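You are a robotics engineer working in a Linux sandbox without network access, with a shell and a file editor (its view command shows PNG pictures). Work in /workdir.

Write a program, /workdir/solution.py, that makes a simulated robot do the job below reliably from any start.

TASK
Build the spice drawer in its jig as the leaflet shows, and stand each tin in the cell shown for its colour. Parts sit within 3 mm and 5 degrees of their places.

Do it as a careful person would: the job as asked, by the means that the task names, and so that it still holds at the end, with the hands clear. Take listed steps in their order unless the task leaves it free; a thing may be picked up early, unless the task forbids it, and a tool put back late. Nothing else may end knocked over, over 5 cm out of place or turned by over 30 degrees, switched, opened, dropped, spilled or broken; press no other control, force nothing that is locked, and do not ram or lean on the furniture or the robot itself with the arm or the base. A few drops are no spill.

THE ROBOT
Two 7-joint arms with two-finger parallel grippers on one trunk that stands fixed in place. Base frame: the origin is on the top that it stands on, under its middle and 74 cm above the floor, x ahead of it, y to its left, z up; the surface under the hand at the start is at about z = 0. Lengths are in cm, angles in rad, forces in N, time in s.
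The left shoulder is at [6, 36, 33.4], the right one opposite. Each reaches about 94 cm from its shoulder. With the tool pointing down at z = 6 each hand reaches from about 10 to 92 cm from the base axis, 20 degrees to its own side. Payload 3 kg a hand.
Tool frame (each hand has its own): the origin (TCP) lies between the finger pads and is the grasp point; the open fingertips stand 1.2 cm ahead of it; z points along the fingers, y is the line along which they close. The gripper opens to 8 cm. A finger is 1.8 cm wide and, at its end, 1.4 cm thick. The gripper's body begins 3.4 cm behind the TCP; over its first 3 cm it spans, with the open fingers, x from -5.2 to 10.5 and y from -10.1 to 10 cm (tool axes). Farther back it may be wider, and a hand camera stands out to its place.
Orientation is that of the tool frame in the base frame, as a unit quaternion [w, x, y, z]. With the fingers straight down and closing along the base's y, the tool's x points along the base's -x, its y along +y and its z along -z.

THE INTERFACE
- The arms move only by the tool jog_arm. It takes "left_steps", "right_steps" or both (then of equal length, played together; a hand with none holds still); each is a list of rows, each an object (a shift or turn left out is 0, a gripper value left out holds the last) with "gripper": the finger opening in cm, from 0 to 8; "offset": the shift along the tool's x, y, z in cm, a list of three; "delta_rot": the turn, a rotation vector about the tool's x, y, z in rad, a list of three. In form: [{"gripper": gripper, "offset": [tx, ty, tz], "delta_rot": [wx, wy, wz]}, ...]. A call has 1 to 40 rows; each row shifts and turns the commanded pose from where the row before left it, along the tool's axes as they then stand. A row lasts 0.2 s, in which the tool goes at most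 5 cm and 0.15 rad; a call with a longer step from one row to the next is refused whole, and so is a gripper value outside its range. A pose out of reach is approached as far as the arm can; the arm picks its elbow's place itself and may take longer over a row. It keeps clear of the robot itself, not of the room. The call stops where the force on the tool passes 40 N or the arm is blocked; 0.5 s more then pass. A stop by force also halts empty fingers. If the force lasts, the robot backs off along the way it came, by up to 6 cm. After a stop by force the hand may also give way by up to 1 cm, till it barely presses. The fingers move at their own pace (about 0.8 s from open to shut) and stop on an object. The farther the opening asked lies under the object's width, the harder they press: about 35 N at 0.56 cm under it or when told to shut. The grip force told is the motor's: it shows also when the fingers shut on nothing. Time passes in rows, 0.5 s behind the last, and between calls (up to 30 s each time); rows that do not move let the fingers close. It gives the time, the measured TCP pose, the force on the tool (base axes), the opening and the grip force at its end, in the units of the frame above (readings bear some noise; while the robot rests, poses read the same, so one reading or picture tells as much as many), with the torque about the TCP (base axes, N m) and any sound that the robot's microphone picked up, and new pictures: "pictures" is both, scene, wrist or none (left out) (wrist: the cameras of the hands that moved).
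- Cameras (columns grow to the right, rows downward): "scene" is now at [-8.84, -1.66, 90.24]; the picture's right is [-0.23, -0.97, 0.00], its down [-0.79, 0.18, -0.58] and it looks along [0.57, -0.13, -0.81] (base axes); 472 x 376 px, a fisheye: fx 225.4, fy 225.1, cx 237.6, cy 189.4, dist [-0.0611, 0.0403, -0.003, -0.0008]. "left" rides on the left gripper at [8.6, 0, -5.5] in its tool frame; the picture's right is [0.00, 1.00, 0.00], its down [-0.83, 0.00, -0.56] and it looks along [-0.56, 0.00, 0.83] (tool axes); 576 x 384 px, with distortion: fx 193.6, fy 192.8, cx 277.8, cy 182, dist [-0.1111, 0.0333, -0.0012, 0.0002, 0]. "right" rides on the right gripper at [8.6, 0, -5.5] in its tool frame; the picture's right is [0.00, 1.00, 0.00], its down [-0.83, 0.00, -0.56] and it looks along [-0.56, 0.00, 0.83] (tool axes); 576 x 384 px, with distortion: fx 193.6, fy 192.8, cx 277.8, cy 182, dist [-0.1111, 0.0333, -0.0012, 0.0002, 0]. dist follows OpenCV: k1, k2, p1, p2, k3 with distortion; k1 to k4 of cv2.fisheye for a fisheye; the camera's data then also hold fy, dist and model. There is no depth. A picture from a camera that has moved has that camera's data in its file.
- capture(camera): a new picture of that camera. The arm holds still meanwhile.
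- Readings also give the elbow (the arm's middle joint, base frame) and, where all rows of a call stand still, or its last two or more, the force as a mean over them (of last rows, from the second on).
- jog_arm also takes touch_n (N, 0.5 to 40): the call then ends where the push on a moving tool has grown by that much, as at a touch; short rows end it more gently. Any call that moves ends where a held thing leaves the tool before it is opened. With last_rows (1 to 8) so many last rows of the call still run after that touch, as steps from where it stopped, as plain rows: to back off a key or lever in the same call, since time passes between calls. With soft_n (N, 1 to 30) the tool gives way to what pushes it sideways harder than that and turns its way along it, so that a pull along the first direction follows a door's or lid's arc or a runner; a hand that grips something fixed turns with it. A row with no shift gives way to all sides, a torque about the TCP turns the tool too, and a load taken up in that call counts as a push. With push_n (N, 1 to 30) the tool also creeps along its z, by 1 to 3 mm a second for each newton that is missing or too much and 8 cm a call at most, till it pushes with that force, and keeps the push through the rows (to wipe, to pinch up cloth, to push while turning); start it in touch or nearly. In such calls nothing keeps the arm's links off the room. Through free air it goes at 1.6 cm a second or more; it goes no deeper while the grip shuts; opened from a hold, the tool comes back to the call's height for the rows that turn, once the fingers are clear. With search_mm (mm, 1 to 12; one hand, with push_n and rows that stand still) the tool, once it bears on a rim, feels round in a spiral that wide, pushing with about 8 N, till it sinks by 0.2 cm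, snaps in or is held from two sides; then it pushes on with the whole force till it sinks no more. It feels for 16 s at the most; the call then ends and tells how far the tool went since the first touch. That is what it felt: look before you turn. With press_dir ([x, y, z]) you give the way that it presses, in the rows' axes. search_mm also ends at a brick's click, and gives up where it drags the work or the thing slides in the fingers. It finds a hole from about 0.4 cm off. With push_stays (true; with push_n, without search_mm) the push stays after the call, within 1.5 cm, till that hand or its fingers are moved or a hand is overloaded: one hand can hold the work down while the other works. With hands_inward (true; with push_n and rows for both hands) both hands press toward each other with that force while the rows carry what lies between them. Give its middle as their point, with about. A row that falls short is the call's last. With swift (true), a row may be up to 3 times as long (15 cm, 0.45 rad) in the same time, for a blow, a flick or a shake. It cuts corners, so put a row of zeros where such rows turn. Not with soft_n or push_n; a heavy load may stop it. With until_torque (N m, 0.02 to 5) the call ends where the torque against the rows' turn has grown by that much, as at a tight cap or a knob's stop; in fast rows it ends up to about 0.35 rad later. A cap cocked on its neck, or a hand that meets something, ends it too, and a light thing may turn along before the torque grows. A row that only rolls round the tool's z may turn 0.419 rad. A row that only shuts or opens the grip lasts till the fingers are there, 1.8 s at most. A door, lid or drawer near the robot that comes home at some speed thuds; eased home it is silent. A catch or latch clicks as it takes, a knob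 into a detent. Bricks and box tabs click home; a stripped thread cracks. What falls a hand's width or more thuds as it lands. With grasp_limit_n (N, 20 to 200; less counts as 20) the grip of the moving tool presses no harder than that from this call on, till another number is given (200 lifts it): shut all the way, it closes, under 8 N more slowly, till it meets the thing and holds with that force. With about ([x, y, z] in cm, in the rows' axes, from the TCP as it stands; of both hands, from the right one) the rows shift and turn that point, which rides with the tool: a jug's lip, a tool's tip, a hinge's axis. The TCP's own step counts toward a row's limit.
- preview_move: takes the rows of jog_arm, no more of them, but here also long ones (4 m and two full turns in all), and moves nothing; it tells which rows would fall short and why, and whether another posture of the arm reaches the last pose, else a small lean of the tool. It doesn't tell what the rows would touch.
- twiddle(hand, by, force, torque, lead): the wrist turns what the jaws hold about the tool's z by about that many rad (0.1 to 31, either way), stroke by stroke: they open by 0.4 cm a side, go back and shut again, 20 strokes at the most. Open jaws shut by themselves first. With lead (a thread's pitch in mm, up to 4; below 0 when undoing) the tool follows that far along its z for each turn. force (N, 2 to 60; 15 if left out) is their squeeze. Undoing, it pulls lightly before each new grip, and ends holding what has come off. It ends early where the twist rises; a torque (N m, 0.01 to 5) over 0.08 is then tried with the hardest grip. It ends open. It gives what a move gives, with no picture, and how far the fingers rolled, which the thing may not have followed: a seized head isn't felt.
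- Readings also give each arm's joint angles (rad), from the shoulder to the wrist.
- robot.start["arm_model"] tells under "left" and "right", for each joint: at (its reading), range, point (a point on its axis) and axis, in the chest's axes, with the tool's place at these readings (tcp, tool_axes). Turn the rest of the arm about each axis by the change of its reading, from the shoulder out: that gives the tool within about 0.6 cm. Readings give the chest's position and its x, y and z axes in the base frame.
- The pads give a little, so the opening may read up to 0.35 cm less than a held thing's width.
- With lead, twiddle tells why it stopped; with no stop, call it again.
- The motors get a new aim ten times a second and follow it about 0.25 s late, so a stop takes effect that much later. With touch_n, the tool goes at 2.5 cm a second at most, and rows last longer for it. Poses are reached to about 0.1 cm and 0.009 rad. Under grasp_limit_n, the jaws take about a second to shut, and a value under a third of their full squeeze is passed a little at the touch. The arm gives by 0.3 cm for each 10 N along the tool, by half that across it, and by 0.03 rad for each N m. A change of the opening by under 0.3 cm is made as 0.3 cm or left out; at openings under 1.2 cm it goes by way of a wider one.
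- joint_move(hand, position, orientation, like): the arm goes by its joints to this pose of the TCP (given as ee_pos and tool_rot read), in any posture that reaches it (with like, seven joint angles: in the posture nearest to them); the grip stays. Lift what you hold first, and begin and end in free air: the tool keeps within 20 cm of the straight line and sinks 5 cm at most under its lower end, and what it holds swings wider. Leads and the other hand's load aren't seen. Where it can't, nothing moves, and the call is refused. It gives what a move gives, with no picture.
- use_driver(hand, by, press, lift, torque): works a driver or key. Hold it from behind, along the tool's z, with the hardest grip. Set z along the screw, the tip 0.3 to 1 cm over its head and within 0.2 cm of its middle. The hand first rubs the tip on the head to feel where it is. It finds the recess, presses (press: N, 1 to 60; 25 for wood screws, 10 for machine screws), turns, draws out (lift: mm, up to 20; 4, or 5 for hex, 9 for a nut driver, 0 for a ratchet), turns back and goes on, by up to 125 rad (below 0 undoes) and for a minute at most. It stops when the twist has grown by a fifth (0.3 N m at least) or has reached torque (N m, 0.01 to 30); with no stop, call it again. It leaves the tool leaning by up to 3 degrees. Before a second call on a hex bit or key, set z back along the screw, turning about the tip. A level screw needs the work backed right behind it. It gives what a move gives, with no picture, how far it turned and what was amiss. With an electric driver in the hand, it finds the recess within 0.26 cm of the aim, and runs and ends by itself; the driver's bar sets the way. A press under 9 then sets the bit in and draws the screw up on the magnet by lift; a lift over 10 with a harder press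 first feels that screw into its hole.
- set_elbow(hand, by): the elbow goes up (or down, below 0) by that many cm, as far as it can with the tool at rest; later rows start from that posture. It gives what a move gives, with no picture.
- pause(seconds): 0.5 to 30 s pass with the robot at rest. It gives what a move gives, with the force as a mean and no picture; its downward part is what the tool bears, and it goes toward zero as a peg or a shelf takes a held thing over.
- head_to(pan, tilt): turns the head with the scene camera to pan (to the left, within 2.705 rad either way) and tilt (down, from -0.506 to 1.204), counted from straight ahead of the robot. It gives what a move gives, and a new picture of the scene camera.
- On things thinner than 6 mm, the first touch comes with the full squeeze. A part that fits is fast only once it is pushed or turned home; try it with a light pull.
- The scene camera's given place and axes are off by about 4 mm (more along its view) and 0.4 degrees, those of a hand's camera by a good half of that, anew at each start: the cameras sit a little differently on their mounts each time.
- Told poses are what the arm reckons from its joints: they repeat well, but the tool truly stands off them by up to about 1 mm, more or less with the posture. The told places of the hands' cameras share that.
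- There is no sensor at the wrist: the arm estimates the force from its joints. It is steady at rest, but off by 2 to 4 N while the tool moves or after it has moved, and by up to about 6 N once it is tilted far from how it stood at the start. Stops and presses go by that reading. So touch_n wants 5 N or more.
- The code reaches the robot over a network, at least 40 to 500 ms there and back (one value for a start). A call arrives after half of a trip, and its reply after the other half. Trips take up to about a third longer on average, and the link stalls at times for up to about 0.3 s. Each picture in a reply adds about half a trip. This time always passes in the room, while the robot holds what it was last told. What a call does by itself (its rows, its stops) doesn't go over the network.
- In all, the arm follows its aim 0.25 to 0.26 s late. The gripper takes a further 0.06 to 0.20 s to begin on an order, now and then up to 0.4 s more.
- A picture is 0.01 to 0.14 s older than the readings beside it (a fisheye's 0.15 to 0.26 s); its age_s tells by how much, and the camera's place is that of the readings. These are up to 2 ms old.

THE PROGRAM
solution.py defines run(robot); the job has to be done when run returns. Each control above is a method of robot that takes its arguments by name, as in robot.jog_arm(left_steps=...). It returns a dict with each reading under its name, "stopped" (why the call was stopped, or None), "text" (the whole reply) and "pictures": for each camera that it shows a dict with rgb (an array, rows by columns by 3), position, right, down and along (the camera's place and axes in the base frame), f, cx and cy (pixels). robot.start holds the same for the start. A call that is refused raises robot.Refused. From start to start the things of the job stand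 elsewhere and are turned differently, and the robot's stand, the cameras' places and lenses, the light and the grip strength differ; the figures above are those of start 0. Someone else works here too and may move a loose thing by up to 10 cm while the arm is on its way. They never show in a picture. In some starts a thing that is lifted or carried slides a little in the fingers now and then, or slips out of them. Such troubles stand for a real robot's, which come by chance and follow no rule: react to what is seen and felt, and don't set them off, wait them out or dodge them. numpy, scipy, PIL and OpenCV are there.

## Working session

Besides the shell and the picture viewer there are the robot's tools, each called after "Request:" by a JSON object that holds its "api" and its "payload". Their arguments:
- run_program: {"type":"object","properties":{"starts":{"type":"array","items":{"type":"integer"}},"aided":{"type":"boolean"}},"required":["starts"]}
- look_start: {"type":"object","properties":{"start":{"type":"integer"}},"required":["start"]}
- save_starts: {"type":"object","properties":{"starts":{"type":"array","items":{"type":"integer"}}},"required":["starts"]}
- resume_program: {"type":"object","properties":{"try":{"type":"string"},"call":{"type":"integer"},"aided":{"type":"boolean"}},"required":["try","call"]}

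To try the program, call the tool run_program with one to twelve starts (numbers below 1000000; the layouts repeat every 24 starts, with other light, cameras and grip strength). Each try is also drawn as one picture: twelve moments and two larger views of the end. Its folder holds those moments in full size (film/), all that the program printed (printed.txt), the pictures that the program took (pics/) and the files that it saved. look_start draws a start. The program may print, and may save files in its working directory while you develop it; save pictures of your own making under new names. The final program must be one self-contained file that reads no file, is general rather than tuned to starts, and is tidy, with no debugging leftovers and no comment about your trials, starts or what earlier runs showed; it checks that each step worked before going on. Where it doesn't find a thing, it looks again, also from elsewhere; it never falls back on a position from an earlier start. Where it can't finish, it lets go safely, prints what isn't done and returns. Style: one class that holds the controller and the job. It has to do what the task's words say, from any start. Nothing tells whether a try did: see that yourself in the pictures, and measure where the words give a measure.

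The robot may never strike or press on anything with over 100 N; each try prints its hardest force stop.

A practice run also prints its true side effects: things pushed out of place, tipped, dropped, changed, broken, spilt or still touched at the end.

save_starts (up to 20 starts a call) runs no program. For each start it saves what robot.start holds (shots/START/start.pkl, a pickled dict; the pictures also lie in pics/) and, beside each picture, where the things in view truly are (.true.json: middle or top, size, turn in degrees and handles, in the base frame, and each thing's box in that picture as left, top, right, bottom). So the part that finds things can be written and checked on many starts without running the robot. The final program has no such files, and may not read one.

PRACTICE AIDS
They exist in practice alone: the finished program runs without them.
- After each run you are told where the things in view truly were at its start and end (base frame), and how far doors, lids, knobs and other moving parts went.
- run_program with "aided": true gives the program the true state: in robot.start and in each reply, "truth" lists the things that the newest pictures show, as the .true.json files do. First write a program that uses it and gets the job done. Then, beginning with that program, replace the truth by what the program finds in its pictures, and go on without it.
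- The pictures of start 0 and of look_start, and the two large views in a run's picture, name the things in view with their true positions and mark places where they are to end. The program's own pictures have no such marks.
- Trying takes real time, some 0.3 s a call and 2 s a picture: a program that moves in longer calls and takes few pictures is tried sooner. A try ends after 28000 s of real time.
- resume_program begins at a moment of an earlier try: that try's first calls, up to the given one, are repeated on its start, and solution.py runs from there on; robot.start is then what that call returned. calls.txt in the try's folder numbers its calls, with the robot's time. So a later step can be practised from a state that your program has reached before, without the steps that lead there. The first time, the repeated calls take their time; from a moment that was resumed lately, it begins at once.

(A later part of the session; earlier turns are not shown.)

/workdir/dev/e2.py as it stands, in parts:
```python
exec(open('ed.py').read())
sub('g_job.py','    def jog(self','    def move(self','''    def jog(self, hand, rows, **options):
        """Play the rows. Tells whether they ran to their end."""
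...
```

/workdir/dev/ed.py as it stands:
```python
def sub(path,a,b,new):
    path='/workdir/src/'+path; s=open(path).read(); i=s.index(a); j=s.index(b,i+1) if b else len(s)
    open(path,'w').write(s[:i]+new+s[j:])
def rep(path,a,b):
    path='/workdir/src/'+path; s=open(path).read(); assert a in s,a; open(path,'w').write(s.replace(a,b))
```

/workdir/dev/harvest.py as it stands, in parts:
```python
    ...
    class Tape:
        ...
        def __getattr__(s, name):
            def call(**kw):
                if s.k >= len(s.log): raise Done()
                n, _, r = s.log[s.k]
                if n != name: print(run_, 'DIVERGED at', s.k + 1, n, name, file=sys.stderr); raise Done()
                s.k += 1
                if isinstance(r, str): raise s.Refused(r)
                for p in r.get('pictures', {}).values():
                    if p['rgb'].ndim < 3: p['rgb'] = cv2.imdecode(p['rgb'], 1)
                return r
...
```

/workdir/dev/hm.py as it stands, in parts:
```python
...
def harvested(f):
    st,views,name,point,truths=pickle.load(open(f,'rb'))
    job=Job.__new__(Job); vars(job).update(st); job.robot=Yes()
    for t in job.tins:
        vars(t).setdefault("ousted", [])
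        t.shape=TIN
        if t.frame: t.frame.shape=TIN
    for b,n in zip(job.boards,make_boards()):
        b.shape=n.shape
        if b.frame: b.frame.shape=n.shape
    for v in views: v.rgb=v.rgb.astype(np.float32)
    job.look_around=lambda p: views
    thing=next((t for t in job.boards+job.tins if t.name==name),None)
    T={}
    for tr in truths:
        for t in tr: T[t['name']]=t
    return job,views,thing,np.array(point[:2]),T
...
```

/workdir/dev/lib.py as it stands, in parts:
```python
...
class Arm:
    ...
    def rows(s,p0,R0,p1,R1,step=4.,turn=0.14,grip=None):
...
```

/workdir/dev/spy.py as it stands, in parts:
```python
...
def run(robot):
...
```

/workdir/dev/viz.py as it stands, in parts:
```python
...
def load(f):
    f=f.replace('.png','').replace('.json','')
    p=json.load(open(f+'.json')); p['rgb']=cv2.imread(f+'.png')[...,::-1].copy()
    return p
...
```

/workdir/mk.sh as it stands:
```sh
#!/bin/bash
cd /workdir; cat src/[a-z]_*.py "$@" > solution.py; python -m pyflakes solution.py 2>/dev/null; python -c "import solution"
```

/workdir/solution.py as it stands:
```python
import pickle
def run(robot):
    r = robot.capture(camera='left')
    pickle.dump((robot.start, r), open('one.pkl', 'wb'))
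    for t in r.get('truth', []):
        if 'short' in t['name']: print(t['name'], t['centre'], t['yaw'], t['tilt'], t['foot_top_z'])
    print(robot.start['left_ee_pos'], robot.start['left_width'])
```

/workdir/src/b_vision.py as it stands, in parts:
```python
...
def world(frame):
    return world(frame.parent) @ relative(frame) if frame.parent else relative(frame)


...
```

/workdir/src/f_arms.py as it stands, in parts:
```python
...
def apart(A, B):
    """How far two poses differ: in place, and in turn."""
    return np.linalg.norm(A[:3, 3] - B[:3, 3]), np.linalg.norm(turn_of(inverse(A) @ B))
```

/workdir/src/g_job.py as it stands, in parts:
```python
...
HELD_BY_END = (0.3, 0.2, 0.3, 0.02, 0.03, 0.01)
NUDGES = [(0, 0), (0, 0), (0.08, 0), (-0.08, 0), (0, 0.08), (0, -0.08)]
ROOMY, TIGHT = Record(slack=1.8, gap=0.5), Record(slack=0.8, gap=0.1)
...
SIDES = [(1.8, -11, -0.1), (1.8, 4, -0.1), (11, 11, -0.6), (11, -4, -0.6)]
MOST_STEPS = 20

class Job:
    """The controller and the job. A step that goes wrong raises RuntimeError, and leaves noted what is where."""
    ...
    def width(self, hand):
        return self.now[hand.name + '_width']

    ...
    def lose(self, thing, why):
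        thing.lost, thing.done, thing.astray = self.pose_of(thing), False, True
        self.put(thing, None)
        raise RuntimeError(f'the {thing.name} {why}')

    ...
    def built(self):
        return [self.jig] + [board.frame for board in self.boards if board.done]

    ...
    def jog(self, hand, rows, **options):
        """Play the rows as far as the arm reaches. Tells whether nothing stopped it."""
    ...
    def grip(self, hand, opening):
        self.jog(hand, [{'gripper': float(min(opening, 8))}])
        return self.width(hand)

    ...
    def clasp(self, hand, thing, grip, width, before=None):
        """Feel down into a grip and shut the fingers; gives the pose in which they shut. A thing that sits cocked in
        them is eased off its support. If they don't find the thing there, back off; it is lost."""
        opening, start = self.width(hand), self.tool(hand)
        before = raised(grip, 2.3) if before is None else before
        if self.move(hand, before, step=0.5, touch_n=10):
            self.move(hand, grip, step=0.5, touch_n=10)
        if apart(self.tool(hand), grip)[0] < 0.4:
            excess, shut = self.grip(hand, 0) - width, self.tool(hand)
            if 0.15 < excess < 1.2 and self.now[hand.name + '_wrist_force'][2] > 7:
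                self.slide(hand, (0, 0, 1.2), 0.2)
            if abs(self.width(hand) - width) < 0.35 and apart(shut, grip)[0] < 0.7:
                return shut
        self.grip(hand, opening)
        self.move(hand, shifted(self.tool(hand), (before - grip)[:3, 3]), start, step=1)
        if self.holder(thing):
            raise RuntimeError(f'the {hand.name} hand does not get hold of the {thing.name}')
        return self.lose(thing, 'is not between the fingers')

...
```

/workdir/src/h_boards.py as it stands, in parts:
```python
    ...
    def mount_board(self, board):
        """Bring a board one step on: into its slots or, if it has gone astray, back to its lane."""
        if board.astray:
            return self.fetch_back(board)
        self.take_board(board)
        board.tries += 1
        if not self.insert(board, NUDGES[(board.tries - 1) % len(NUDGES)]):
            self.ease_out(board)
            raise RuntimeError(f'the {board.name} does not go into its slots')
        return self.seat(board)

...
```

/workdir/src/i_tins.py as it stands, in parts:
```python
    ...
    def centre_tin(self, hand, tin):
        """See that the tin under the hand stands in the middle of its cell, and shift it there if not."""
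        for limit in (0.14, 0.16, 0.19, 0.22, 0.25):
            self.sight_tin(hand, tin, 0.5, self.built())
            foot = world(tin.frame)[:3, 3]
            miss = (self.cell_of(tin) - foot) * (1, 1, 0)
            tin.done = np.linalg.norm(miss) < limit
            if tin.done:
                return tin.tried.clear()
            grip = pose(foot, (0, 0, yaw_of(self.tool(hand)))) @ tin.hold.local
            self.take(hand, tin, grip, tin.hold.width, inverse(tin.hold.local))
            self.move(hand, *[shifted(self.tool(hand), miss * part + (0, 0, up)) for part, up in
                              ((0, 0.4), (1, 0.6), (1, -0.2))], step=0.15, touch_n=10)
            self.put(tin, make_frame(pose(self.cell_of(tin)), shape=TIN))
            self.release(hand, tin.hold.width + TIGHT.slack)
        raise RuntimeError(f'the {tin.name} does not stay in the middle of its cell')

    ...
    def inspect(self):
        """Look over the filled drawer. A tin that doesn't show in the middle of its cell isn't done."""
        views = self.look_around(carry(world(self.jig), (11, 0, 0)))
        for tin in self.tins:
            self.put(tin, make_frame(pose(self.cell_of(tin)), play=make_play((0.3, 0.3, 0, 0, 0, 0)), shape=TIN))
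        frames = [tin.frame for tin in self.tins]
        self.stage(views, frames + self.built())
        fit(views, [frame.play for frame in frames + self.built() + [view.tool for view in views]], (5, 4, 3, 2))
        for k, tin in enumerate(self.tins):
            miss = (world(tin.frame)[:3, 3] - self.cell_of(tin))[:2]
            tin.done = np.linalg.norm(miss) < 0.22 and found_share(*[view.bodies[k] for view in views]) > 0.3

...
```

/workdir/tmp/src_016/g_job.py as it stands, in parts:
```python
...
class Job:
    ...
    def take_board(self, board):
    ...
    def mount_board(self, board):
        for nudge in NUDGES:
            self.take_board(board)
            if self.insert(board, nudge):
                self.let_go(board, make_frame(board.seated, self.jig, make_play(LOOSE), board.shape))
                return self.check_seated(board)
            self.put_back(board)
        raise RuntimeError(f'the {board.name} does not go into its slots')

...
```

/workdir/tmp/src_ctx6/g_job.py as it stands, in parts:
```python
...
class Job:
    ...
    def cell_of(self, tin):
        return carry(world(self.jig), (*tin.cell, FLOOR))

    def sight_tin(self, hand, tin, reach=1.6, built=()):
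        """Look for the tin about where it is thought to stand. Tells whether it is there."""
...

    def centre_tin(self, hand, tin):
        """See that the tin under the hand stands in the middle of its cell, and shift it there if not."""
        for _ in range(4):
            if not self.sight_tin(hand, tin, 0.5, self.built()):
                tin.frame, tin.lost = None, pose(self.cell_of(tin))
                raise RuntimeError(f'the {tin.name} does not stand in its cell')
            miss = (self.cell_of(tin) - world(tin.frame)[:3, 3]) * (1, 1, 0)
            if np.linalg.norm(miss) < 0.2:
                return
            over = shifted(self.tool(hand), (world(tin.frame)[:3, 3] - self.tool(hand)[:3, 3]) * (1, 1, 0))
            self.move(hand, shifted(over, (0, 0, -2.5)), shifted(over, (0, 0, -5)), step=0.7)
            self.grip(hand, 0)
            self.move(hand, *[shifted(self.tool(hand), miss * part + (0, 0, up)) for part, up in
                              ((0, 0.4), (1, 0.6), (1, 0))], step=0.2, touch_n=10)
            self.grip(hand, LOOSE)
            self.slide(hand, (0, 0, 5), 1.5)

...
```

```bash
cd /workdir && grep -n "def make_tin" -A5 src/d_tins.py; cat dev/ed.py; python - <<'E'
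import pickle,glob
# grasp force and width after closing calls, and force stops in gripper-only calls
import numpy as np
G=[];S=[]
for f in sorted(glob.glob('runs/0[456]*/log.pkl')):
    st,log=pickle.load(open(f,'rb'))
    for k,(n,kw,r) in enumerate(log):
        if n!='jog_arm' or isinstance(r,str): continue
        h='left' if 'left_steps' in kw else 'right'; rows=kw[h+'_steps']
        if len(rows)==1 and list(rows[0])==['gripper']:
            if r['stopped']: S.append((f[5:-8],k+1,rows[0]['gripper'],r[h+'_width'],r[h+'_grasp_force'],r['stopped'][24:90]))
            elif rows[0]['gripper']==0 and r[h+'_width']>0.3: G.append((r[h+'_width'],r[h+'_grasp_force']))
G=np.array(G); print(len(G),np.percentile(G[:,1],[0,1,5,50,100]))
for s in S: print(s)
E
```

```text
37:def make_tin(name, cell):
38-    """A tin with its cell, its colours as seen so far, the grips that were tried on it where it stands, and the
39-    names of the tins that were moved aside for it."""
40-    return Record(name=name, shape=TIN, height=TIN_TOP, cell=cell, colours=np.zeros((0, 3)), hold=None, tried=[],
41-                  ousted=[], frame=None, lost=None, steps=0, done=False)
42-
def sub(path,a,b,new):
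    path='/workdir/src/'+path; s=open(path).read(); i=s.index(a); j=s.index(b,i+1) if b else len(s)
    open(path,'w').write(s[:i]+new+s[j:])
def rep(path,a,b):
    path='/workdir/src/'+path; s=open(path).read(); assert a in s,a; open(path,'w').write(s.replace(a,b))
551 [20.6  20.8  22.45 34.6  45.3 ]
('050_start104', 142, 0.0, 1.15, 34.8, 'and): the force on the tool passed its limit at 40 N (the readings')
('052_start96', 118, 0.0, 3.64, 1.0, 'and): the force on the tool passed its limit at 40 N (the readings')
('052_start96', 139, 0.0, 0.0, 0.0, 'and): the force on the tool passed its limit at 40 N (the readings')
('054_start96', 43, 0.0, 1.65, 32.1, 'and): the force on the tool passed its limit at 40 N (the readings')
('057_start93', 134, 0.0, 0.0, 22.9, 'and): the force on the tool passed its limit at 40 N (the readings')
```

```bash
cd /workdir && python - <<'E'
exec(open('dev/ed.py').read())
rep('g_job.py','''        self.jog(hand, [{'gripper': float(min(opening, 8))}])
        return self.width(hand)''','''        """Open or shut the fingers; a second time if a stop has halted them. Gives the opening."""
        any(self.jog(hand, [{'gripper': float(min(opening, 8))}]) for _ in range(2))
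        return self.width(hand)''')
rep('g_job.py','''            if abs(self.width(hand) - width) < 0.35 and apart(shut, grip)[0] < 0.7:
                return shut''','''            firm = self.now[hand.name + '_grasp_force'] > 10
            if firm and abs(self.width(hand) - width) < 0.35 and apart(shut, grip)[0] < 0.7:
                return shut''')
rep('g_job.py','MOST_STEPS = 20','MOST_STEPS = 27')
rep('h_boards.py','''        self.take_board(board)
        board.tries += 1
''','''        board.tries += 1
        if board.tries % 7 == 5:
            self.lose(board, 'keeps failing and needs a look from all sides')
        self.take_board(board)
''')
rep('d_tins.py','''    """A tin with its cell, its colours as seen so far, the grips that were tried on it where it stands, and the
    names of the tins that were moved aside for it."""''','''    """A tin with its cell, its colours as seen so far, the grips that were tried on it where it stands, the names
    of the tins that were moved aside for it, and the shift that it lacked at the inspection."""''')
rep('d_tins.py','ousted=[], frame=None','ousted=[], miss=None, frame=None')
sub('i_tins.py','    def centre_tin','            tin.done = np.linalg.norm(miss) < limit','''    def centre_tin(self, hand, tin):
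        """See that the tin under the hand stands in the middle of its cell, and shift it there if not. What the
        inspection saw of it counts as much as the view from here."""
        inspected, tin.miss, bias = tin.miss, None, 0
        for limit in (0.14, 0.16, 0.19, 0.22, 0.25):
            self.sight_tin(hand, tin, 0.5, self.built())
            foot = world(tin.frame)[:3, 3]
            miss = (self.cell_of(tin) - foot) * (1, 1, 0)
            if inspected is not None:
                inspected, bias = None, (inspected - miss) / 2
            miss += bias
''')
rep('i_tins.py','''            miss = (world(tin.frame)[:3, 3] - self.cell_of(tin))[:2]
            tin.done = np.linalg.norm(miss) < 0.22 and''','''            tin.miss = (self.cell_of(tin) - world(tin.frame)[:3, 3]) * (1, 1, 0)
            tin.done = np.linalg.norm(tin.miss) < 0.19 and''')
E
sed -i 's/vars(t).setdefault("ousted", \[\])/vars(t).setdefault("ousted", []); vars(t).setdefault("miss", None)/' dev/res.py dev/hm.py
sed -i "s/'inspect': lambda r: print('#%d INSPECT' % spy.n, .*/'inspect': lambda r: print('#%d INSPECT' % spy.n, *['%d:%s' % (t.done, -t.miss[:2]) for t in job.tins]),/" dev/spy.py
./mk.sh dev/spy.py; grep -n "def mount_board" -A14 src/h_boards.py; grep -n "def sits_level" -A6 src/h_boards.py
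```

```text
184:    def mount_board(self, board):
185-        """Bring a board one step on: into its slots or, if it has gone astray, back to its lane."""
186-        if board.astray:
187-            return self.fetch_back(board)
188-        board.tries += 1
189-        if board.tries % 7 == 5:
190-            self.lose(board, 'keeps failing and needs a look from all sides')
191-        self.take_board(board)
192-        if not self.insert(board, NUDGES[(board.tries - 1) % len(NUDGES)]):
193-            self.ease_out(board)
194-            raise RuntimeError(f'the {board.name} does not go into its slots')
195-        return self.seat(board)
196-
197-    # ------------------------------------------------------------ boards: back to the rack
198-
68:    def sits_level(self, board, view):
69-        """Whether the board is still level in the fingers. Notes how far it has slid down in them. On every fourth
70-        try the picture isn't asked, and touch alone decides."""
71-        if board.tries % 4 == 0:
72-            return True
73-        along, down, tilt = slip_of(board.marks, view)
74-        if abs(down - board.marks.slid) > 0.15:
```

```bash
cd /workdir && python - <<'E'
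exec(open('dev/ed.py').read())
rep('g_job.py','NUDGES = [(0, 0), (0, 0), (0.08, 0), (-0.08, 0), (0, 0.08), (0, -0.08)]','NUDGES = [(0, 0), (0, 0), (0.08, 0), (-0.08, 0), None, (0, 0), (0, 0.08), (0, -0.08)]')
rep('h_boards.py','''        board.tries += 1
        if board.tries % 7 == 5:
            self.lose(board, 'keeps failing and needs a look from all sides')
        self.take_board(board)
        if not self.insert(board, NUDGES[(board.tries - 1) % len(NUDGES)]):''','''        nudge = NUDGES[board.tries % len(NUDGES)]
        board.tries += 1
        if not nudge:
            self.lose(board, 'keeps failing and needs a look from all sides')
        self.take_board(board)
        if not self.insert(board, nudge):''')
E
cat > dev/fresh.py <<'E'
def script(job):
    ins = job.insert
    def insert(board, nudge):
        if board.tries == 1:
            board.tries = 4
            return False
        return ins(board, nudge)
    job.insert = insert
    job.ease_out = lambda b, f=job.ease_out: f(b) if b.tries != 4 else None
    Job.run(job)
E
./mk.sh dev/spy.py dev/fresh.py
```

```text
(no output)
```

Request:
{"api": "run_program", "payload": {"starts": [164,152,7], "aided": true}}

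```text
start 164: the program ran to its end; ended at 2125 s after 1206 calls; force stops 2, the hardest at 40 N; side effects: none; picture: runs/073_start164/film.png
truly, at the start (base frame, cm): drawer side middle [37.1, 28.5, 3.2], turned 0.0 degrees; drawer side middle [37.1, 32.2, 3.2], turned 0.0 degrees; drawer back middle [37.5, 35.9, 3.2], turned 0.0 degrees; long divider middle [37.5, 39.6, 2.4], turned 0.0 degrees; long divider middle [37.5, 43.3, 2.4], turned 0.0 degrees; short divider middle [29.0, 47.0, 2.4], turned 0.0 degrees; short divider middle [29.0, 50.7, 2.4], turned 0.0 degrees; short divider middle [45.9, 47.0, 2.4], turned 0.0 degrees; short divider middle [45.9, 50.7, 2.4], turned 0.0 degrees; paprika tin middle [9.6, -17.4, 3.5], turned 109.0 degrees; sage tin middle [37.0, -27.9, 3.5], turned -96.0 degrees; turmeric tin middle [27.3, -18.9, 3.5], turned -109.0 degrees; pepper tin middle [35.0, -16.2, 3.5], turned 92.0 degrees; mace tin middle [50.9, -25.0, 3.5], turned 64.0 degrees; juniper tin middle [42.7, -17.3, 3.5], turned 132.0 degrees; salt tin middle [17.6, -23.9, 3.5], turned -104.0 degrees
truly, at the end (base frame, cm): drawer side middle [39.7, 22.2, 3.4], turned 0.0 degrees; drawer side middle [39.7, -8.4, 3.4], turned 0.0 degrees; drawer back middle [47.7, 6.9, 3.4], turned -90.0 degrees; long divider middle [41.3, 6.9, 2.6], turned -90.0 degrees; long divider middle [35.3, 7.0, 2.6], turned -90.0 degrees; short divider middle [40.8, 9.9, 2.6], turned 0.0 degrees; short divider middle [40.7, 15.9, 2.6], turned 0.0 degrees; short divider middle [40.8, -2.0, 2.6], turned 0.0 degrees; short divider middle [40.8, 4.0, 2.6], turned 0.0 degrees; paprika tin middle [44.5, 19.0, 4.3], turned 158.0 degrees; sage tin middle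 [44.4, 13.0, 4.3], turned -67.0 degrees; turmeric tin middle [44.4, 7.0, 4.3], turned -179.0 degrees; pepper tin middle [44.4, 1.0, 4.3], turned 112.0 degrees; mace tin middle [44.4, -4.9, 4.3], turned 97.0 degrees; juniper tin middle [38.3, 19.0, 4.3], turned 162.0 degrees; salt tin middle [38.4, 13.0, 4.3], turned 175.0 degrees
END|9|10|cpu 296||#63 left side does not go into its s|#70 left side keeps failing and need|#149 right side does not go into its |#156 right side keeps failing and nee|#226 back does not go into its slots|#245 back keeps failing and needs a l|#318 rear long does not go into its s|#337 rear long keeps failing and need|#412 front long does not go into its |#431 front long keeps failing and nee|#487 front long does not go into its |#541 short 1 does not go into its slo

start 152: the program ran to its end; ended at 2250 s after 1341 calls; force stops 2, the hardest at 40 N; side effects: none; picture: runs/073_start152/film.png
truly, at the start (base frame, cm): drawer side middle [32.1, 28.5, 3.2], turned 0.0 degrees; drawer side middle [32.1, 32.2, 3.2], turned 0.0 degrees; drawer back middle [32.5, 35.9, 3.2], turned 0.0 degrees; long divider middle [32.5, 39.6, 2.4], turned 0.0 degrees; long divider middle [32.5, 43.3, 2.4], turned 0.0 degrees; short divider middle [24.0, 47.0, 2.4], turned 0.0 degrees; short divider middle [24.0, 50.7, 2.4], turned 0.0 degrees; short divider middle [40.9, 47.0, 2.4], turned 0.0 degrees; short divider middle [40.9, 50.7, 2.4], turned 0.0 degrees; paprika tin middle [29.8, -40.1, 3.5], turned -147.0 degrees; sage tin middle [32.3, -26.2, 3.5], turned -134.0 degrees; turmeric tin middle [23.9, -17.5, 3.5], turned -119.0 degrees; pepper tin middle [43.1, -41.5, 3.5], turned -125.0 degrees; mace tin middle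 [4.9, -22.8, 3.5], turned 28.0 degrees; juniper tin middle [52.3, -26.1, 3.5], turned 46.0 degrees; salt tin middle [14.3, 0.4, 3.5], turned -86.0 degrees
truly, at the end (base frame, cm): drawer side middle [34.5, 22.3, 3.4], turned 0.0 degrees; drawer side middle [34.6, -8.3, 3.4], turned 0.0 degrees; drawer back middle [42.6, 7.0, 3.4], turned -90.0 degrees; long divider middle [36.2, 7.0, 2.6], turned -90.0 degrees; long divider middle [30.2, 7.1, 2.6], turned -90.0 degrees; short divider middle [35.7, 10.0, 2.6], turned -1.0 degrees; short divider middle [35.6, 16.1, 2.6], turned -1.0 degrees; short divider middle [35.7, -1.9, 2.6], turned 0.0 degrees; short divider middle [35.7, 4.1, 2.6], turned -1.0 degrees; paprika tin middle [39.2, 19.1, 4.3], turned -66.0 degrees; sage tin middle [39.2, 13.0, 4.3], turned -84.0 degrees; turmeric tin middle [39.2, 7.0, 4.3], turned -89.0 degrees; pepper tin middle [39.2, 1.0, 4.3], turned -64.0 degrees; mace tin middle [39.4, -5.0, 4.3], turned 67.0 degrees; juniper tin middle [33.2, 19.1, 4.3], turned 155.0 degrees; salt tin middle [33.4, 13.2, 4.3], turned -67.0 degrees
END|9|10|cpu 297||#73 left side does not go into its s|#80 left side keeps failing and need|#155 right side does not go into its |#162 right side keeps failing and nee|#239 back does not go into its slots|#258 back keeps failing and needs a l|#350 rear long does not go into its s|#369 rear long keeps failing and need|#452 front long does not go into its |#471 front long keeps failing and nee|#547 short 1 does not go into its slo|#572 short 1 keeps failing and needs

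start 7: the program ran to its end; ended at 2814 s after 1381 calls; force stops 1, the hardest at 40 N; side effects: none; picture: runs/073_start7/film.png
truly, at the start (base frame, cm): drawer side middle [37.1, 48.5, 3.2], turned 0.0 degrees; drawer side middle [37.1, 52.2, 3.2], turned 0.0 degrees; drawer back middle [37.5, 55.9, 3.2], turned 0.0 degrees; long divider middle [37.5, 59.6, 2.4], turned 0.0 degrees; long divider middle [37.5, 63.3, 2.4], turned 0.0 degrees; short divider middle [29.0, 67.0, 2.4], turned 0.0 degrees; short divider middle [29.0, 70.7, 2.4], turned 0.0 degrees; short divider middle [45.9, 67.0, 2.4], turned 0.0 degrees; short divider middle [45.9, 70.7, 2.4], turned 0.0 degrees; paprika tin middle [5.3, 13.3, 3.5], turned 154.0 degrees; sage tin middle [15.9, 20.1, 3.5], turned -121.0 degrees; turmeric tin middle [40.0, 3.4, 3.5], turned -106.0 degrees; pepper tin middle [30.7, -3.5, 3.5], turned -117.0 degrees; mace tin middle [39.3, -9.5, 3.5], turned -112.0 degrees; juniper tin middle [46.9, -22.4, 3.5], turned -55.0 degrees; salt tin middle [25.1, -21.3, 3.5], turned 122.0 degrees
truly, at the end (base frame, cm): drawer side middle [39.7, 42.3, 3.4], turned 0.0 degrees; drawer side middle [39.7, 11.7, 3.4], turned 0.0 degrees; drawer back middle [47.7, 27.0, 3.4], turned -90.0 degrees; long divider middle [41.4, 27.0, 2.6], turned -90.0 degrees; long divider middle [35.3, 27.1, 2.6], turned -90.0 degrees; short divider middle [42.0, 30.0, 5.3], turned 0.0 degrees; short divider middle [40.8, 18.0, 2.6], turned -1.0 degrees; short divider middle [40.8, 24.1, 2.6], turned -1.0 degrees; paprika tin middle [5.3, 13.3, 3.5], turned 154.0 degrees; sage tin middle [15.9, 20.1, 3.5], turned -121.0 degrees; turmeric tin middle [40.0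, 3.4, 3.5], turned -106.0 degrees; pepper tin middle [30.7, -3.5, 3.5], turned -117.0 degrees; mace tin middle [39.3, -9.5, 3.5], turned -112.0 degrees; juniper tin middle [46.9, -22.4, 3.5], turned -55.0 degrees; salt tin middle [25.1, -21.3, 3.5], turned 122.0 degrees; cloves tin middle [13.7, -1.3, 3.5], turned -9.0 degrees
END|7|0|cpu 325||#64 left side does not go into its s|#71 left side keeps failing and need|#138 right side does not go into its |#148 right side keeps failing and nee|#215 back does not go into its slots|#234 back keeps failing and needs a l|#321 rear long does not go into its s|#340 rear long keeps failing and need|#432 rear long does not sit in its pl|#531 front long does not go into its |#550 front long keeps failing and nee|#623 short 1 does not go into its slo
```

```bash
cd /workdir; grep "TROUBLE" runs/073_start7/trace.txt | cut -c1-110 | tail -n +9; grep -h "passed its limit" runs/073_start*/trace.txt | cut -c1-20,120-200; grep -h INSPECT runs/073*/trace.txt
```

```text
#432 TROUBLE the rear long divider does not sit in its place merit 0.60
#531 TROUBLE the front long divider does not go into its slots merit 0.68
#550 TROUBLE the front long divider keeps failing and needs a look from all sides merit 0.68
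#623 TROUBLE the short divider 1 does not go into its slots merit 0.56
#648 TROUBLE the short divider 1 keeps failing and needs a look from all sides merit 0.56
#746 TROUBLE the short divider 2 does not go into its slots merit 0.43
#771 TROUBLE the short divider 2 keeps failing and needs a look from all sides merit 0.43
#854 TROUBLE the short divider 3 does not go into its slots merit 0.50
#879 TROUBLE the short divider 3 keeps failing and needs a look from all sides merit 0.50
#944 TROUBLE the short divider 3 does not go into its slots merit 0.46
#986 TROUBLE the short divider 3 does not go into its slots merit 0.46
#1028 TROUBLE the short divider 3 does not go into its slots merit 0.46
#1071 TROUBLE the short divider 3 does not go into its slots merit 0.46
#1114 TROUBLE the short divider 3 does not go into its slots merit 0.46
#1159 TROUBLE the short divider 3 does not go into its slots merit 0.46
#1201 TROUBLE the short divider 3 does not go into its slots merit 0.46
#1226 TROUBLE the short divider 3 keeps failing and needs a look from all sides merit 0.46
#1289 TROUBLE the short divider 3 does not go into its slots merit 0.44
#1332 TROUBLE the short divider 3 does not go into its slots merit 0.44
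#1374 TROUBLE the short divider 3 does not go into its slots merit 0.44
  #135 STOP stopped he  [33.61, 22.27, 7.2] [1.5, -0.3, -1.0]
  #614 STOP stopped he  [36.48, 6.93, 5.7] [2.7, -0.6, -0.1]
  #68 STOP stopped ihe [38.3, 28.49, 5.21] [0.3, -1.0, 0.9]
  #889 STOP stopped the [35.16, 50.73, 3.59] [-0.4, -0.7, 3.9]
  #490 STOP stopped he  [38.67, 42.17, 7.28] [1.5, 0.4, 2.5]
#1317 INSPECT 1:[-0.09  0.03] 1:[-0.06 -0.09] 1:[-0.11 -0.05] 1:[-0.06  0.06] 0:[0.18 0.14] 1:[-0.06 -0.04] 0:[-0.18 -0.08] 1:[-0.05 -0.04] 1:[-0.   -0.02] 1:[0.07 0.07]
#1204 INSPECT 1:[ 0.14 -0.09] 1:[0.08 0.  ] 1:[0.03 0.03] 1:[0.07 0.02] 1:[0.08 0.15] 1:[-0.   -0.09] 1:[ 0.06 -0.06] 1:[0.05 0.07] 1:[ 0.08 -0.05] 1:[0.12 0.1 ]
```

```bash
cd /workdir && awk '/^#879 /{f=1} f' runs/073_start7/trace.txt | grep -v "seated\|STOP.*\[\(47\|41\|35.[56]\)" | sed 's/(left hand): the force on the tool changed by as much as was asked; the commanded pose now li*//' | sed 's/mnt.*sh /sh /' | cut -c1-170 | head -70
```

```text
#879 TROUBLE the short divider 3 keeps failing and needs a look from all sides merit 0.50
#892 MATCH short divider 3 [28.97 67.06] merit 0.61 [27.05 67.04  2.44] yaw -1 tilt 6 T short d [29.0, 67.0, 2.4] y0.0 t0 [0.6, 4.2]
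#895 PLAN short divider 3 [27.05 67.23  0.65] left [37.4   0.97  3.63 -0.98 -0.    0.1 ] open 2.0 strain 0.02 1
  #898 took left w 0.53 tool in thing [  0.03   0.     3.04   0.   314.16   0.  ]
  #904 STOP stopped in row 39  [28.9, 67.05, 3.65] [-0.4, 0.5, 1.4]
  #906 PUT BACK [28.88 67.06  0.66] T short d [30.8, 67.0, 2.4] y0.0 t0 [0.6, 4.2]
  #923 STOP stopped in row 7  [35.32, 27.02, 5.63] [1.4, -1.1, 4.2]
#928 == short divider 3 racked [28.3  66.97  0.66] [ 0.02  0.01  0.   -0.04  0.    0.02] share 0.77 T short d [30.8, 67.0, 2.4] y0.0 t0 [0.6, 4.2]
  #932 held 1 [0.03 0.03 0.01] sh 0.00 tcp [30.49 67.01  3.71]
  #936 held 1 [ 0.03 -0.01  0.  ] sh 0.85 tcp [42.62 29.94 10.06] miss [-0.16  0.    6.28  0.4  -0.13 -0.26]
  #938 held 2 [ 0.02 -0.02 -0.  ] sh 0.87 tcp [42.74 29.96  9.37] miss [-0.09 -0.    5.54  0.49 -0.15 -0.11]
     #940 slip True [-0.15  0.    0.01] tcp [42.64 29.97  8.35] 
  #940 ENTER short divider 3 6.0 [-0.1  0. ] True [-2.7, 1.1, 10.5]
  #941 STOP stopped in row 3  [42.65, 29.97, 8.11] [-0.4, -0.5, 2.8]
  #941 INSERT short divider 3 (0, 0) False
#944 TROUBLE the short divider 3 does not go into its slots merit 0.46
  #948 STOP stopped in row 40  [30.62, 67.03, 3.62] [1.1, 0.3, 2.5]
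  #950 PUT BACK [28.44 67.08  0.59] T short d [30.9, 67.0, 2.4] y0.0 t0 [0.6, 4.2]
  #967 STOP stopped in row 6  [35.33, 27.04, 5.62] [0.5, 1.4, 3.7]
#972 == short divider 3 racked [27.87 66.91  0.59] [ 0.03  0.03  0.   -0.38 -0.   -0.03] share 0.66 T short d [30.9, 67.0, 2.4] y0.0 t0 [0.6, 4.2]
  #976 held 1 [ 0.03 -0.04 -0.  ] sh 0.00 tcp [30.01 66.95  3.64]
  #980 held 1 [-0. -0. -0.] sh 0.88 tcp [42.72 29.96 10.27] miss [-0.12  0.    6.44  0.3  -0.25 -0.17]
  #982 held 2 [-0.02 -0.01 -0.01] sh 0.88 tcp [42.79 30.14  9.37] miss [-0.08  0.14  5.55 -0.54 -0.19 -0.05]
  #983 STOP stopped in row 9  [42.75, 30.03, 8.72] [-0.6, -1.1, 0.7]
  #983 ENTER short divider 3 6.0 [-0.1   0.08] False [-0.6, -1.1, 0.7]
  #983 INSERT short divider 3 (0, 0.08) False
#986 TROUBLE the short divider 3 does not go into its slots merit 0.46
  #990 STOP stopped in row 40  [30.05, 67.02, 3.57] [1.6, -0.6, 1.6]
  #992 PUT BACK [27.88 67.09  0.58] T short d [30.9, 67.0, 2.4] y0.0 t0 [0.6, 4.2]
  #1009 STOP stopped in row 6  [35.39, 27.12, 5.62] [0.6, 0.5, 2.4]
#1014 == short divider 3 racked [27.81 66.97  0.58] [ 0.03  0.02 -0.   -0.39 -0.   -0.07] share 0.81 T short d [30.9, 67.0, 2.4] y0.0 t0 [0.6, 4.2]
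  #1018 held 1 [0.01 0.   0.  ] sh 0.00 tcp [30.   66.96  3.6 ]
  #1022 held 1 [ 0.01 -0.01 -0.  ] sh 0.84 tcp [42.79 30.02 10.43] miss [-0.04  0.03  6.63 -0.54 -0.1  -0.22]
  #1024 held 2 [ 0.   -0.02 -0.01] sh 0.85 tcp [42.74 29.92  9.31] miss [-0.11 -0.07  5.49 -0.47 -0.14 -0.05]
  #1025 STOP stopped in row 10  [42.75, 29.93, 8.62] [1.3, 0.6, 1.3]
  #1025 ENTER short divider 3 6.0 [-0.1  -0.08] False [1.3, 0.6, 1.3]
  #1025 INSERT short divider 3 (0, -0.08) False
#1028 TROUBLE the short divider 3 does not go into its slots merit 0.46
  #1033 STOP stopped in row 39  [30.04, 66.97, 3.59] [1.8, 0.5, 2.1]
  #1035 PUT BACK [27.85 67.07  0.59] T short d [31.1, 67.0, 2.4] y-1.0 t0 [0.6, 4.2]
  #1052 STOP stopped in row 6  [35.33, 27.03, 5.63] [1.2, -0.2, 2.6]
#1057 == short divider 3 racked [27.78 66.96  0.59] [-0.02  0.04  0.   -0.37 -0.    0.1 ] share 0.71 T short d [31.1, 67.0, 2.4] y-1.0 t0 [0.6, 4.2]
  #1061 held 1 [ 0.04 -0.07 -0.01] sh 0.00 tcp [29.92 66.93  3.57]
  #1065 held 1 [-0.01 -0.01 -0.  ] sh 0.86 tcp [42.8  30.11 10.37] miss [-0.08  0.11  6.63 -0.36  0.72  0.25]
  #1067 held 2 [-0.02 -0.02 -0.01] sh 0.86 tcp [42.76 30.01  9.28] miss [-0.1  -0.01  5.54 -0.35 -0.11  0.46]
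  #1068 STOP stopped in row 8  [42.78, 29.98, 8.79] [1.7, 0.6, 0.9]
  #1068 ENTER short divider 3 6.0 [-0.1  0. ] False [1.7, 0.6, 0.9]
  #1068 INSERT short divider 3 (0, 0) False
#1071 TROUBLE the short divider 3 does not go into its slots merit 0.46
  #1076 STOP stopped in row 38  [29.91, 66.94, 3.71] [0.2, 2.1, 2.8]
  #1078 PUT BACK [27.76 67.07  0.57] T short d [31.2, 67.0, 2.4] y0.0 t0 [0.6, 4.2]
  #1095 STOP stopped in row 7  [35.46, 27.19, 5.62] [1.9, 2.6, 3.4]
#1100 == short divider 3 racked [27.97 66.97  0.57] [ 0.01 -0.   -0.    0.07 -0.    0.  ] share 0.79 T short d [31.2, 67.0, 2.4] y0.0 t0 [0.6, 4.2]
  #1104 held 1 [ 0.04 -0.02  0.  ] sh 0.00 tcp [30.09 66.96  3.57]
  #1108 held 1 [0.08 0.   0.02] sh 0.85 tcp [42.86 30.03 10.13] miss [0.13 0.08 6.37 0.2  0.15 0.54]
  #1110 held 2 [ 0.08 -0.01  0.02] sh 0.85 tcp [42.56 30.    9.31] miss [-0.14  0.    5.52  0.19 -0.64 -0.26]
  #1111 STOP stopped in row 9  [42.65, 29.98, 8.73] [-0.6, 1.2, 2.0]
  #1111 ENTER short divider 3 6.0 [-0.1  0. ] False [-0.6, 1.2, 2.0]
  #1111 INSERT short divider 3 (0, 0) False
#1114 TROUBLE the short divider 3 does not go into its slots merit 0.46
  #1119 STOP stopped in row 38  [30.1, 66.96, 3.56] [-0.2, -0.7, 1.0]
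  #1121 PUT BACK [28.05 67.06  0.58] T short d [31.1, 67.0, 2.4] y0.0 t0 [0.6, 4.2]
  #1138 STOP stopped in row 8  [35.39, 27.1, 5.65] [0.8, 0.2, 3.8]
#1143 == short divider 3 racked [27.68 66.97  0.58] [-0.07  0.   -0.    0.06 -0.   -0.  ] share 0.86 T short d [31.1, 67.0, 2.4] y0.0 t0 [0.6, 4.2]
  #1147 held 1 [ 0.05 -0.06 -0.01] sh 0.00 tcp [29.84 66.99  3.49]
  #1151 held 1 [ 0.08 -0.01  0.01] sh 0.85 tcp [42.58 29.9  10.22] miss [-0.15 -0.04  6.53  0.13 -0.26 -0.12]
  #1153 held 2 [ 0.08 -0.01  0.01] sh 0.85 tcp [42.81 29.91  9.2 ] miss [ 0.07 -0.04  5.53  0.21 -0.23  0.06]
  #1155 held 3 [ 0.08 -0.03  0.  ] sh 0.86 tcp [42.69 30.02  9.21] miss [-0.08  0.04  5.52  0.17  0.51  0.02]
  #1156 STOP stopped in row 8  [42.8, 29.95, 8.71] [1.0, 0.4, 2.8]
  #1156 ENTER short divider 3 6.0 [-0.02  0.  ] False [1.0, 0.4, 2.8]
```

```bash
cd /workdir && export OMP_NUM_THREADS=1 OPENBLAS_NUM_THREADS=1; sed -i "s/if s.k >= len(s.log): raise Done()/if s.k >= len(s.log) or __import__('os').environ.get('BOARDS') and all(b.done for b in G['JOB'].boards): raise Done()/" dev/harvest.py; export BOARDS=1; (timeout 570 python dev/harvest.py 073_start7 & timeout 570 python dev/harvest.py 073_start164 073_start152; wait); ls tmp/h/073* | wc -l; grep -h "MATCH" runs/073*/trace.txt | cut -c1-150
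```

```text
28
#93 MATCH left side [39.19 28.45] merit 0.72 [39.07 28.55  3.18] yaw -0 tilt 2 T drawer  [39.1, 28.5, 3.2] y0.0 t0 [0.6, 5.8]
#175 MATCH right side [40.22 32.27] merit 0.84 [40.08 32.19  3.19] yaw -0 tilt 0 T drawer  [40.1, 32.1, 3.2] y0.0 t180 [0.6, 5.8]
#272 MATCH back [39.44 36.05] merit 0.89 [39.38 35.98  3.21] yaw -0 tilt 1 T drawer  [39.4, 35.9, 3.2] y0.0 t0 [0.6, 5.8]
#382 MATCH rear long divider [37.22 39.51] merit 0.79 [36.95 39.64  2.41] yaw -0 tilt 0 T long di [37.0, 39.6, 2.4] y0.0 t0 [0.6, 4.2]
#484 MATCH front long divider [36.62 43.21] merit 0.74 [36.29 43.27  2.43] yaw 180 tilt 4 T long di [36.4, 43.4, 2.4] y0.0 t0 [0.6, 4.2]
#585 MATCH short divider 1 [40.95 46.9 ] merit 0.74 [40.8  47.    2.49] yaw -0 tilt 2 T short d [40.9, 47.1, 2.4] y0.0 t0 [0.6, 4.2]
#700 MATCH short divider 2 [40.97 50.76] merit 0.75 [40.88 50.89  2.46] yaw 0 tilt 4 T short d [40.9, 50.8, 2.4] y0.0 t0 [0.6, 4.2]
#818 MATCH short divider 3 [33.19 47.04] merit 0.74 [33.03 47.11  2.43] yaw -1 tilt 4 T short d [33.2, 47.0, 2.4] y0.0 t0 [0.6, 4.2]
#934 MATCH short divider 4 [32.93 50.8 ] merit 0.68 [32.67 50.87  2.45] yaw -0 tilt 3 T short d [32.9, 50.7, 2.4] y0.0 t0 [0.6, 4.2]
#83 MATCH left side [39.32 28.42] merit 0.66 [39.22 28.62  3.2 ] yaw -0 tilt 2 T drawer  [39.1, 28.5, 3.2] y0.0 t0 [0.6, 5.8]
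#169 MATCH right side [40.32 32.17] merit 0.77 [40.2  32.23  3.21] yaw -0 tilt 1 T drawer  [40.1, 32.2, 3.2] y0.0 t180 [0.6, 5.8]
#258 MATCH back [39.58 35.89] merit 0.79 [39.53 35.99  3.17] yaw -0 tilt 2 T drawer  [39.4, 35.9, 3.2] y0.0 t0 [0.6, 5.8]
#350 MATCH rear long divider [37.64 39.51] merit 0.77 [37.42 39.49  2.33] yaw -0 tilt 3 T long di [37.5, 39.6, 2.4] y0.0 t0 [0.6, 4.2]
#444 MATCH front long divider [37.67 43.22] merit 0.76 [37.42 43.25  2.36] yaw -0 tilt 2 T long di [37.5, 43.3, 2.4] y0.0 t0 [0.6, 4.2]
#579 MATCH short divider 1 [45.99 46.93] merit 0.77 [45.75 46.88  2.38] yaw -0 tilt 6 T short d [45.9, 47.1, 2.4] y0.0 t0 [0.6, 4.2]
#685 MATCH short divider 2 [46.02 50.69] merit 0.74 [45.87 50.67  2.34] yaw 0 tilt 3 T short d [45.9, 50.6, 2.4] y0.0 t1 [0.6, 4.2]
#806 MATCH short divider 3 [33.11 46.98] merit 0.77 [32.86 46.83  2.43] yaw 0 tilt 3 T short d [33.0, 47.0, 2.4] y0.0 t0 [0.6, 4.2]
#922 MATCH short divider 4 [33.14 50.68] merit 0.70 [32.88 50.72  2.43] yaw 0 tilt 2 T short d [33.0, 50.7, 2.4] y0.0 t0 [0.6, 4.2]
#84 MATCH left side [37.17 48.37] merit 0.63 [36.96 48.36  3.27] yaw -0 tilt 2 T drawer  [37.1, 48.5, 3.2] y0.0 t0 [0.6, 5.8]
#161 MATCH right side [37.11 52.25] merit 0.77 [36.91 52.14  3.24] yaw -0 tilt 0 T drawer  [37.0, 52.2, 3.2] y0.0 t180 [0.6, 5.8]
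#247 MATCH back [37.47 56.03] merit 0.69 [37.41 55.78  3.23] yaw -0 tilt 2 T drawer  [37.5, 55.8, 3.2] y0.0 t0 [0.6, 5.8]
#353 MATCH rear long divider [37.49 59.5 ] merit 0.70 [37.31 59.42  3.45] yaw 180 tilt 179 T long di [37.4, 59.6, 2.4] y0.0 t0 [0.6, 4.2]
#445 MATCH rear long divider [41.27 26.84] merit 0.70 [41.25 25.53  5.38] yaw -91 tilt 170 T long di [41.3, 25.6, 5.3] y-91.0 t170 [0.8, 9.8]
#563 MATCH front long divider [37.69 63.13] merit 0.71 [37.57 63.11  2.46] yaw -0 tilt 2 T long di [37.6, 63.3, 2.4] y0.0 t0 [0.6, 4.2]
#661 MATCH short divider 1 [46.02 66.83] merit 0.60 [45.74 66.75  3.54] yaw 0 tilt 2 T short d [45.9, 67.0, 2.4] y0.0 t0 [0.6, 4.2]
#784 MATCH short divider 2 [45.99 70.67] merit 0.59 [45.87 70.44  2.41] yaw -0 tilt 3 T short d [46.0, 70.7, 2.4] y0.0 t0 [0.6, 4.2]
#892 MATCH short divider 3 [28.97 67.06] merit 0.61 [27.05 67.04  2.44] yaw -1 tilt 6 T short d [29.0, 67.0, 2.4] y0.0 t0 [0.6, 4.2]
#1239 MATCH short divider 3 [27.97 67.07] merit 0.63 [28.   67.1   2.44] yaw -0 tilt 7 T short d [31.0, 67.0, 2.4] y0.0 t0 [0.6, 4.2]
```

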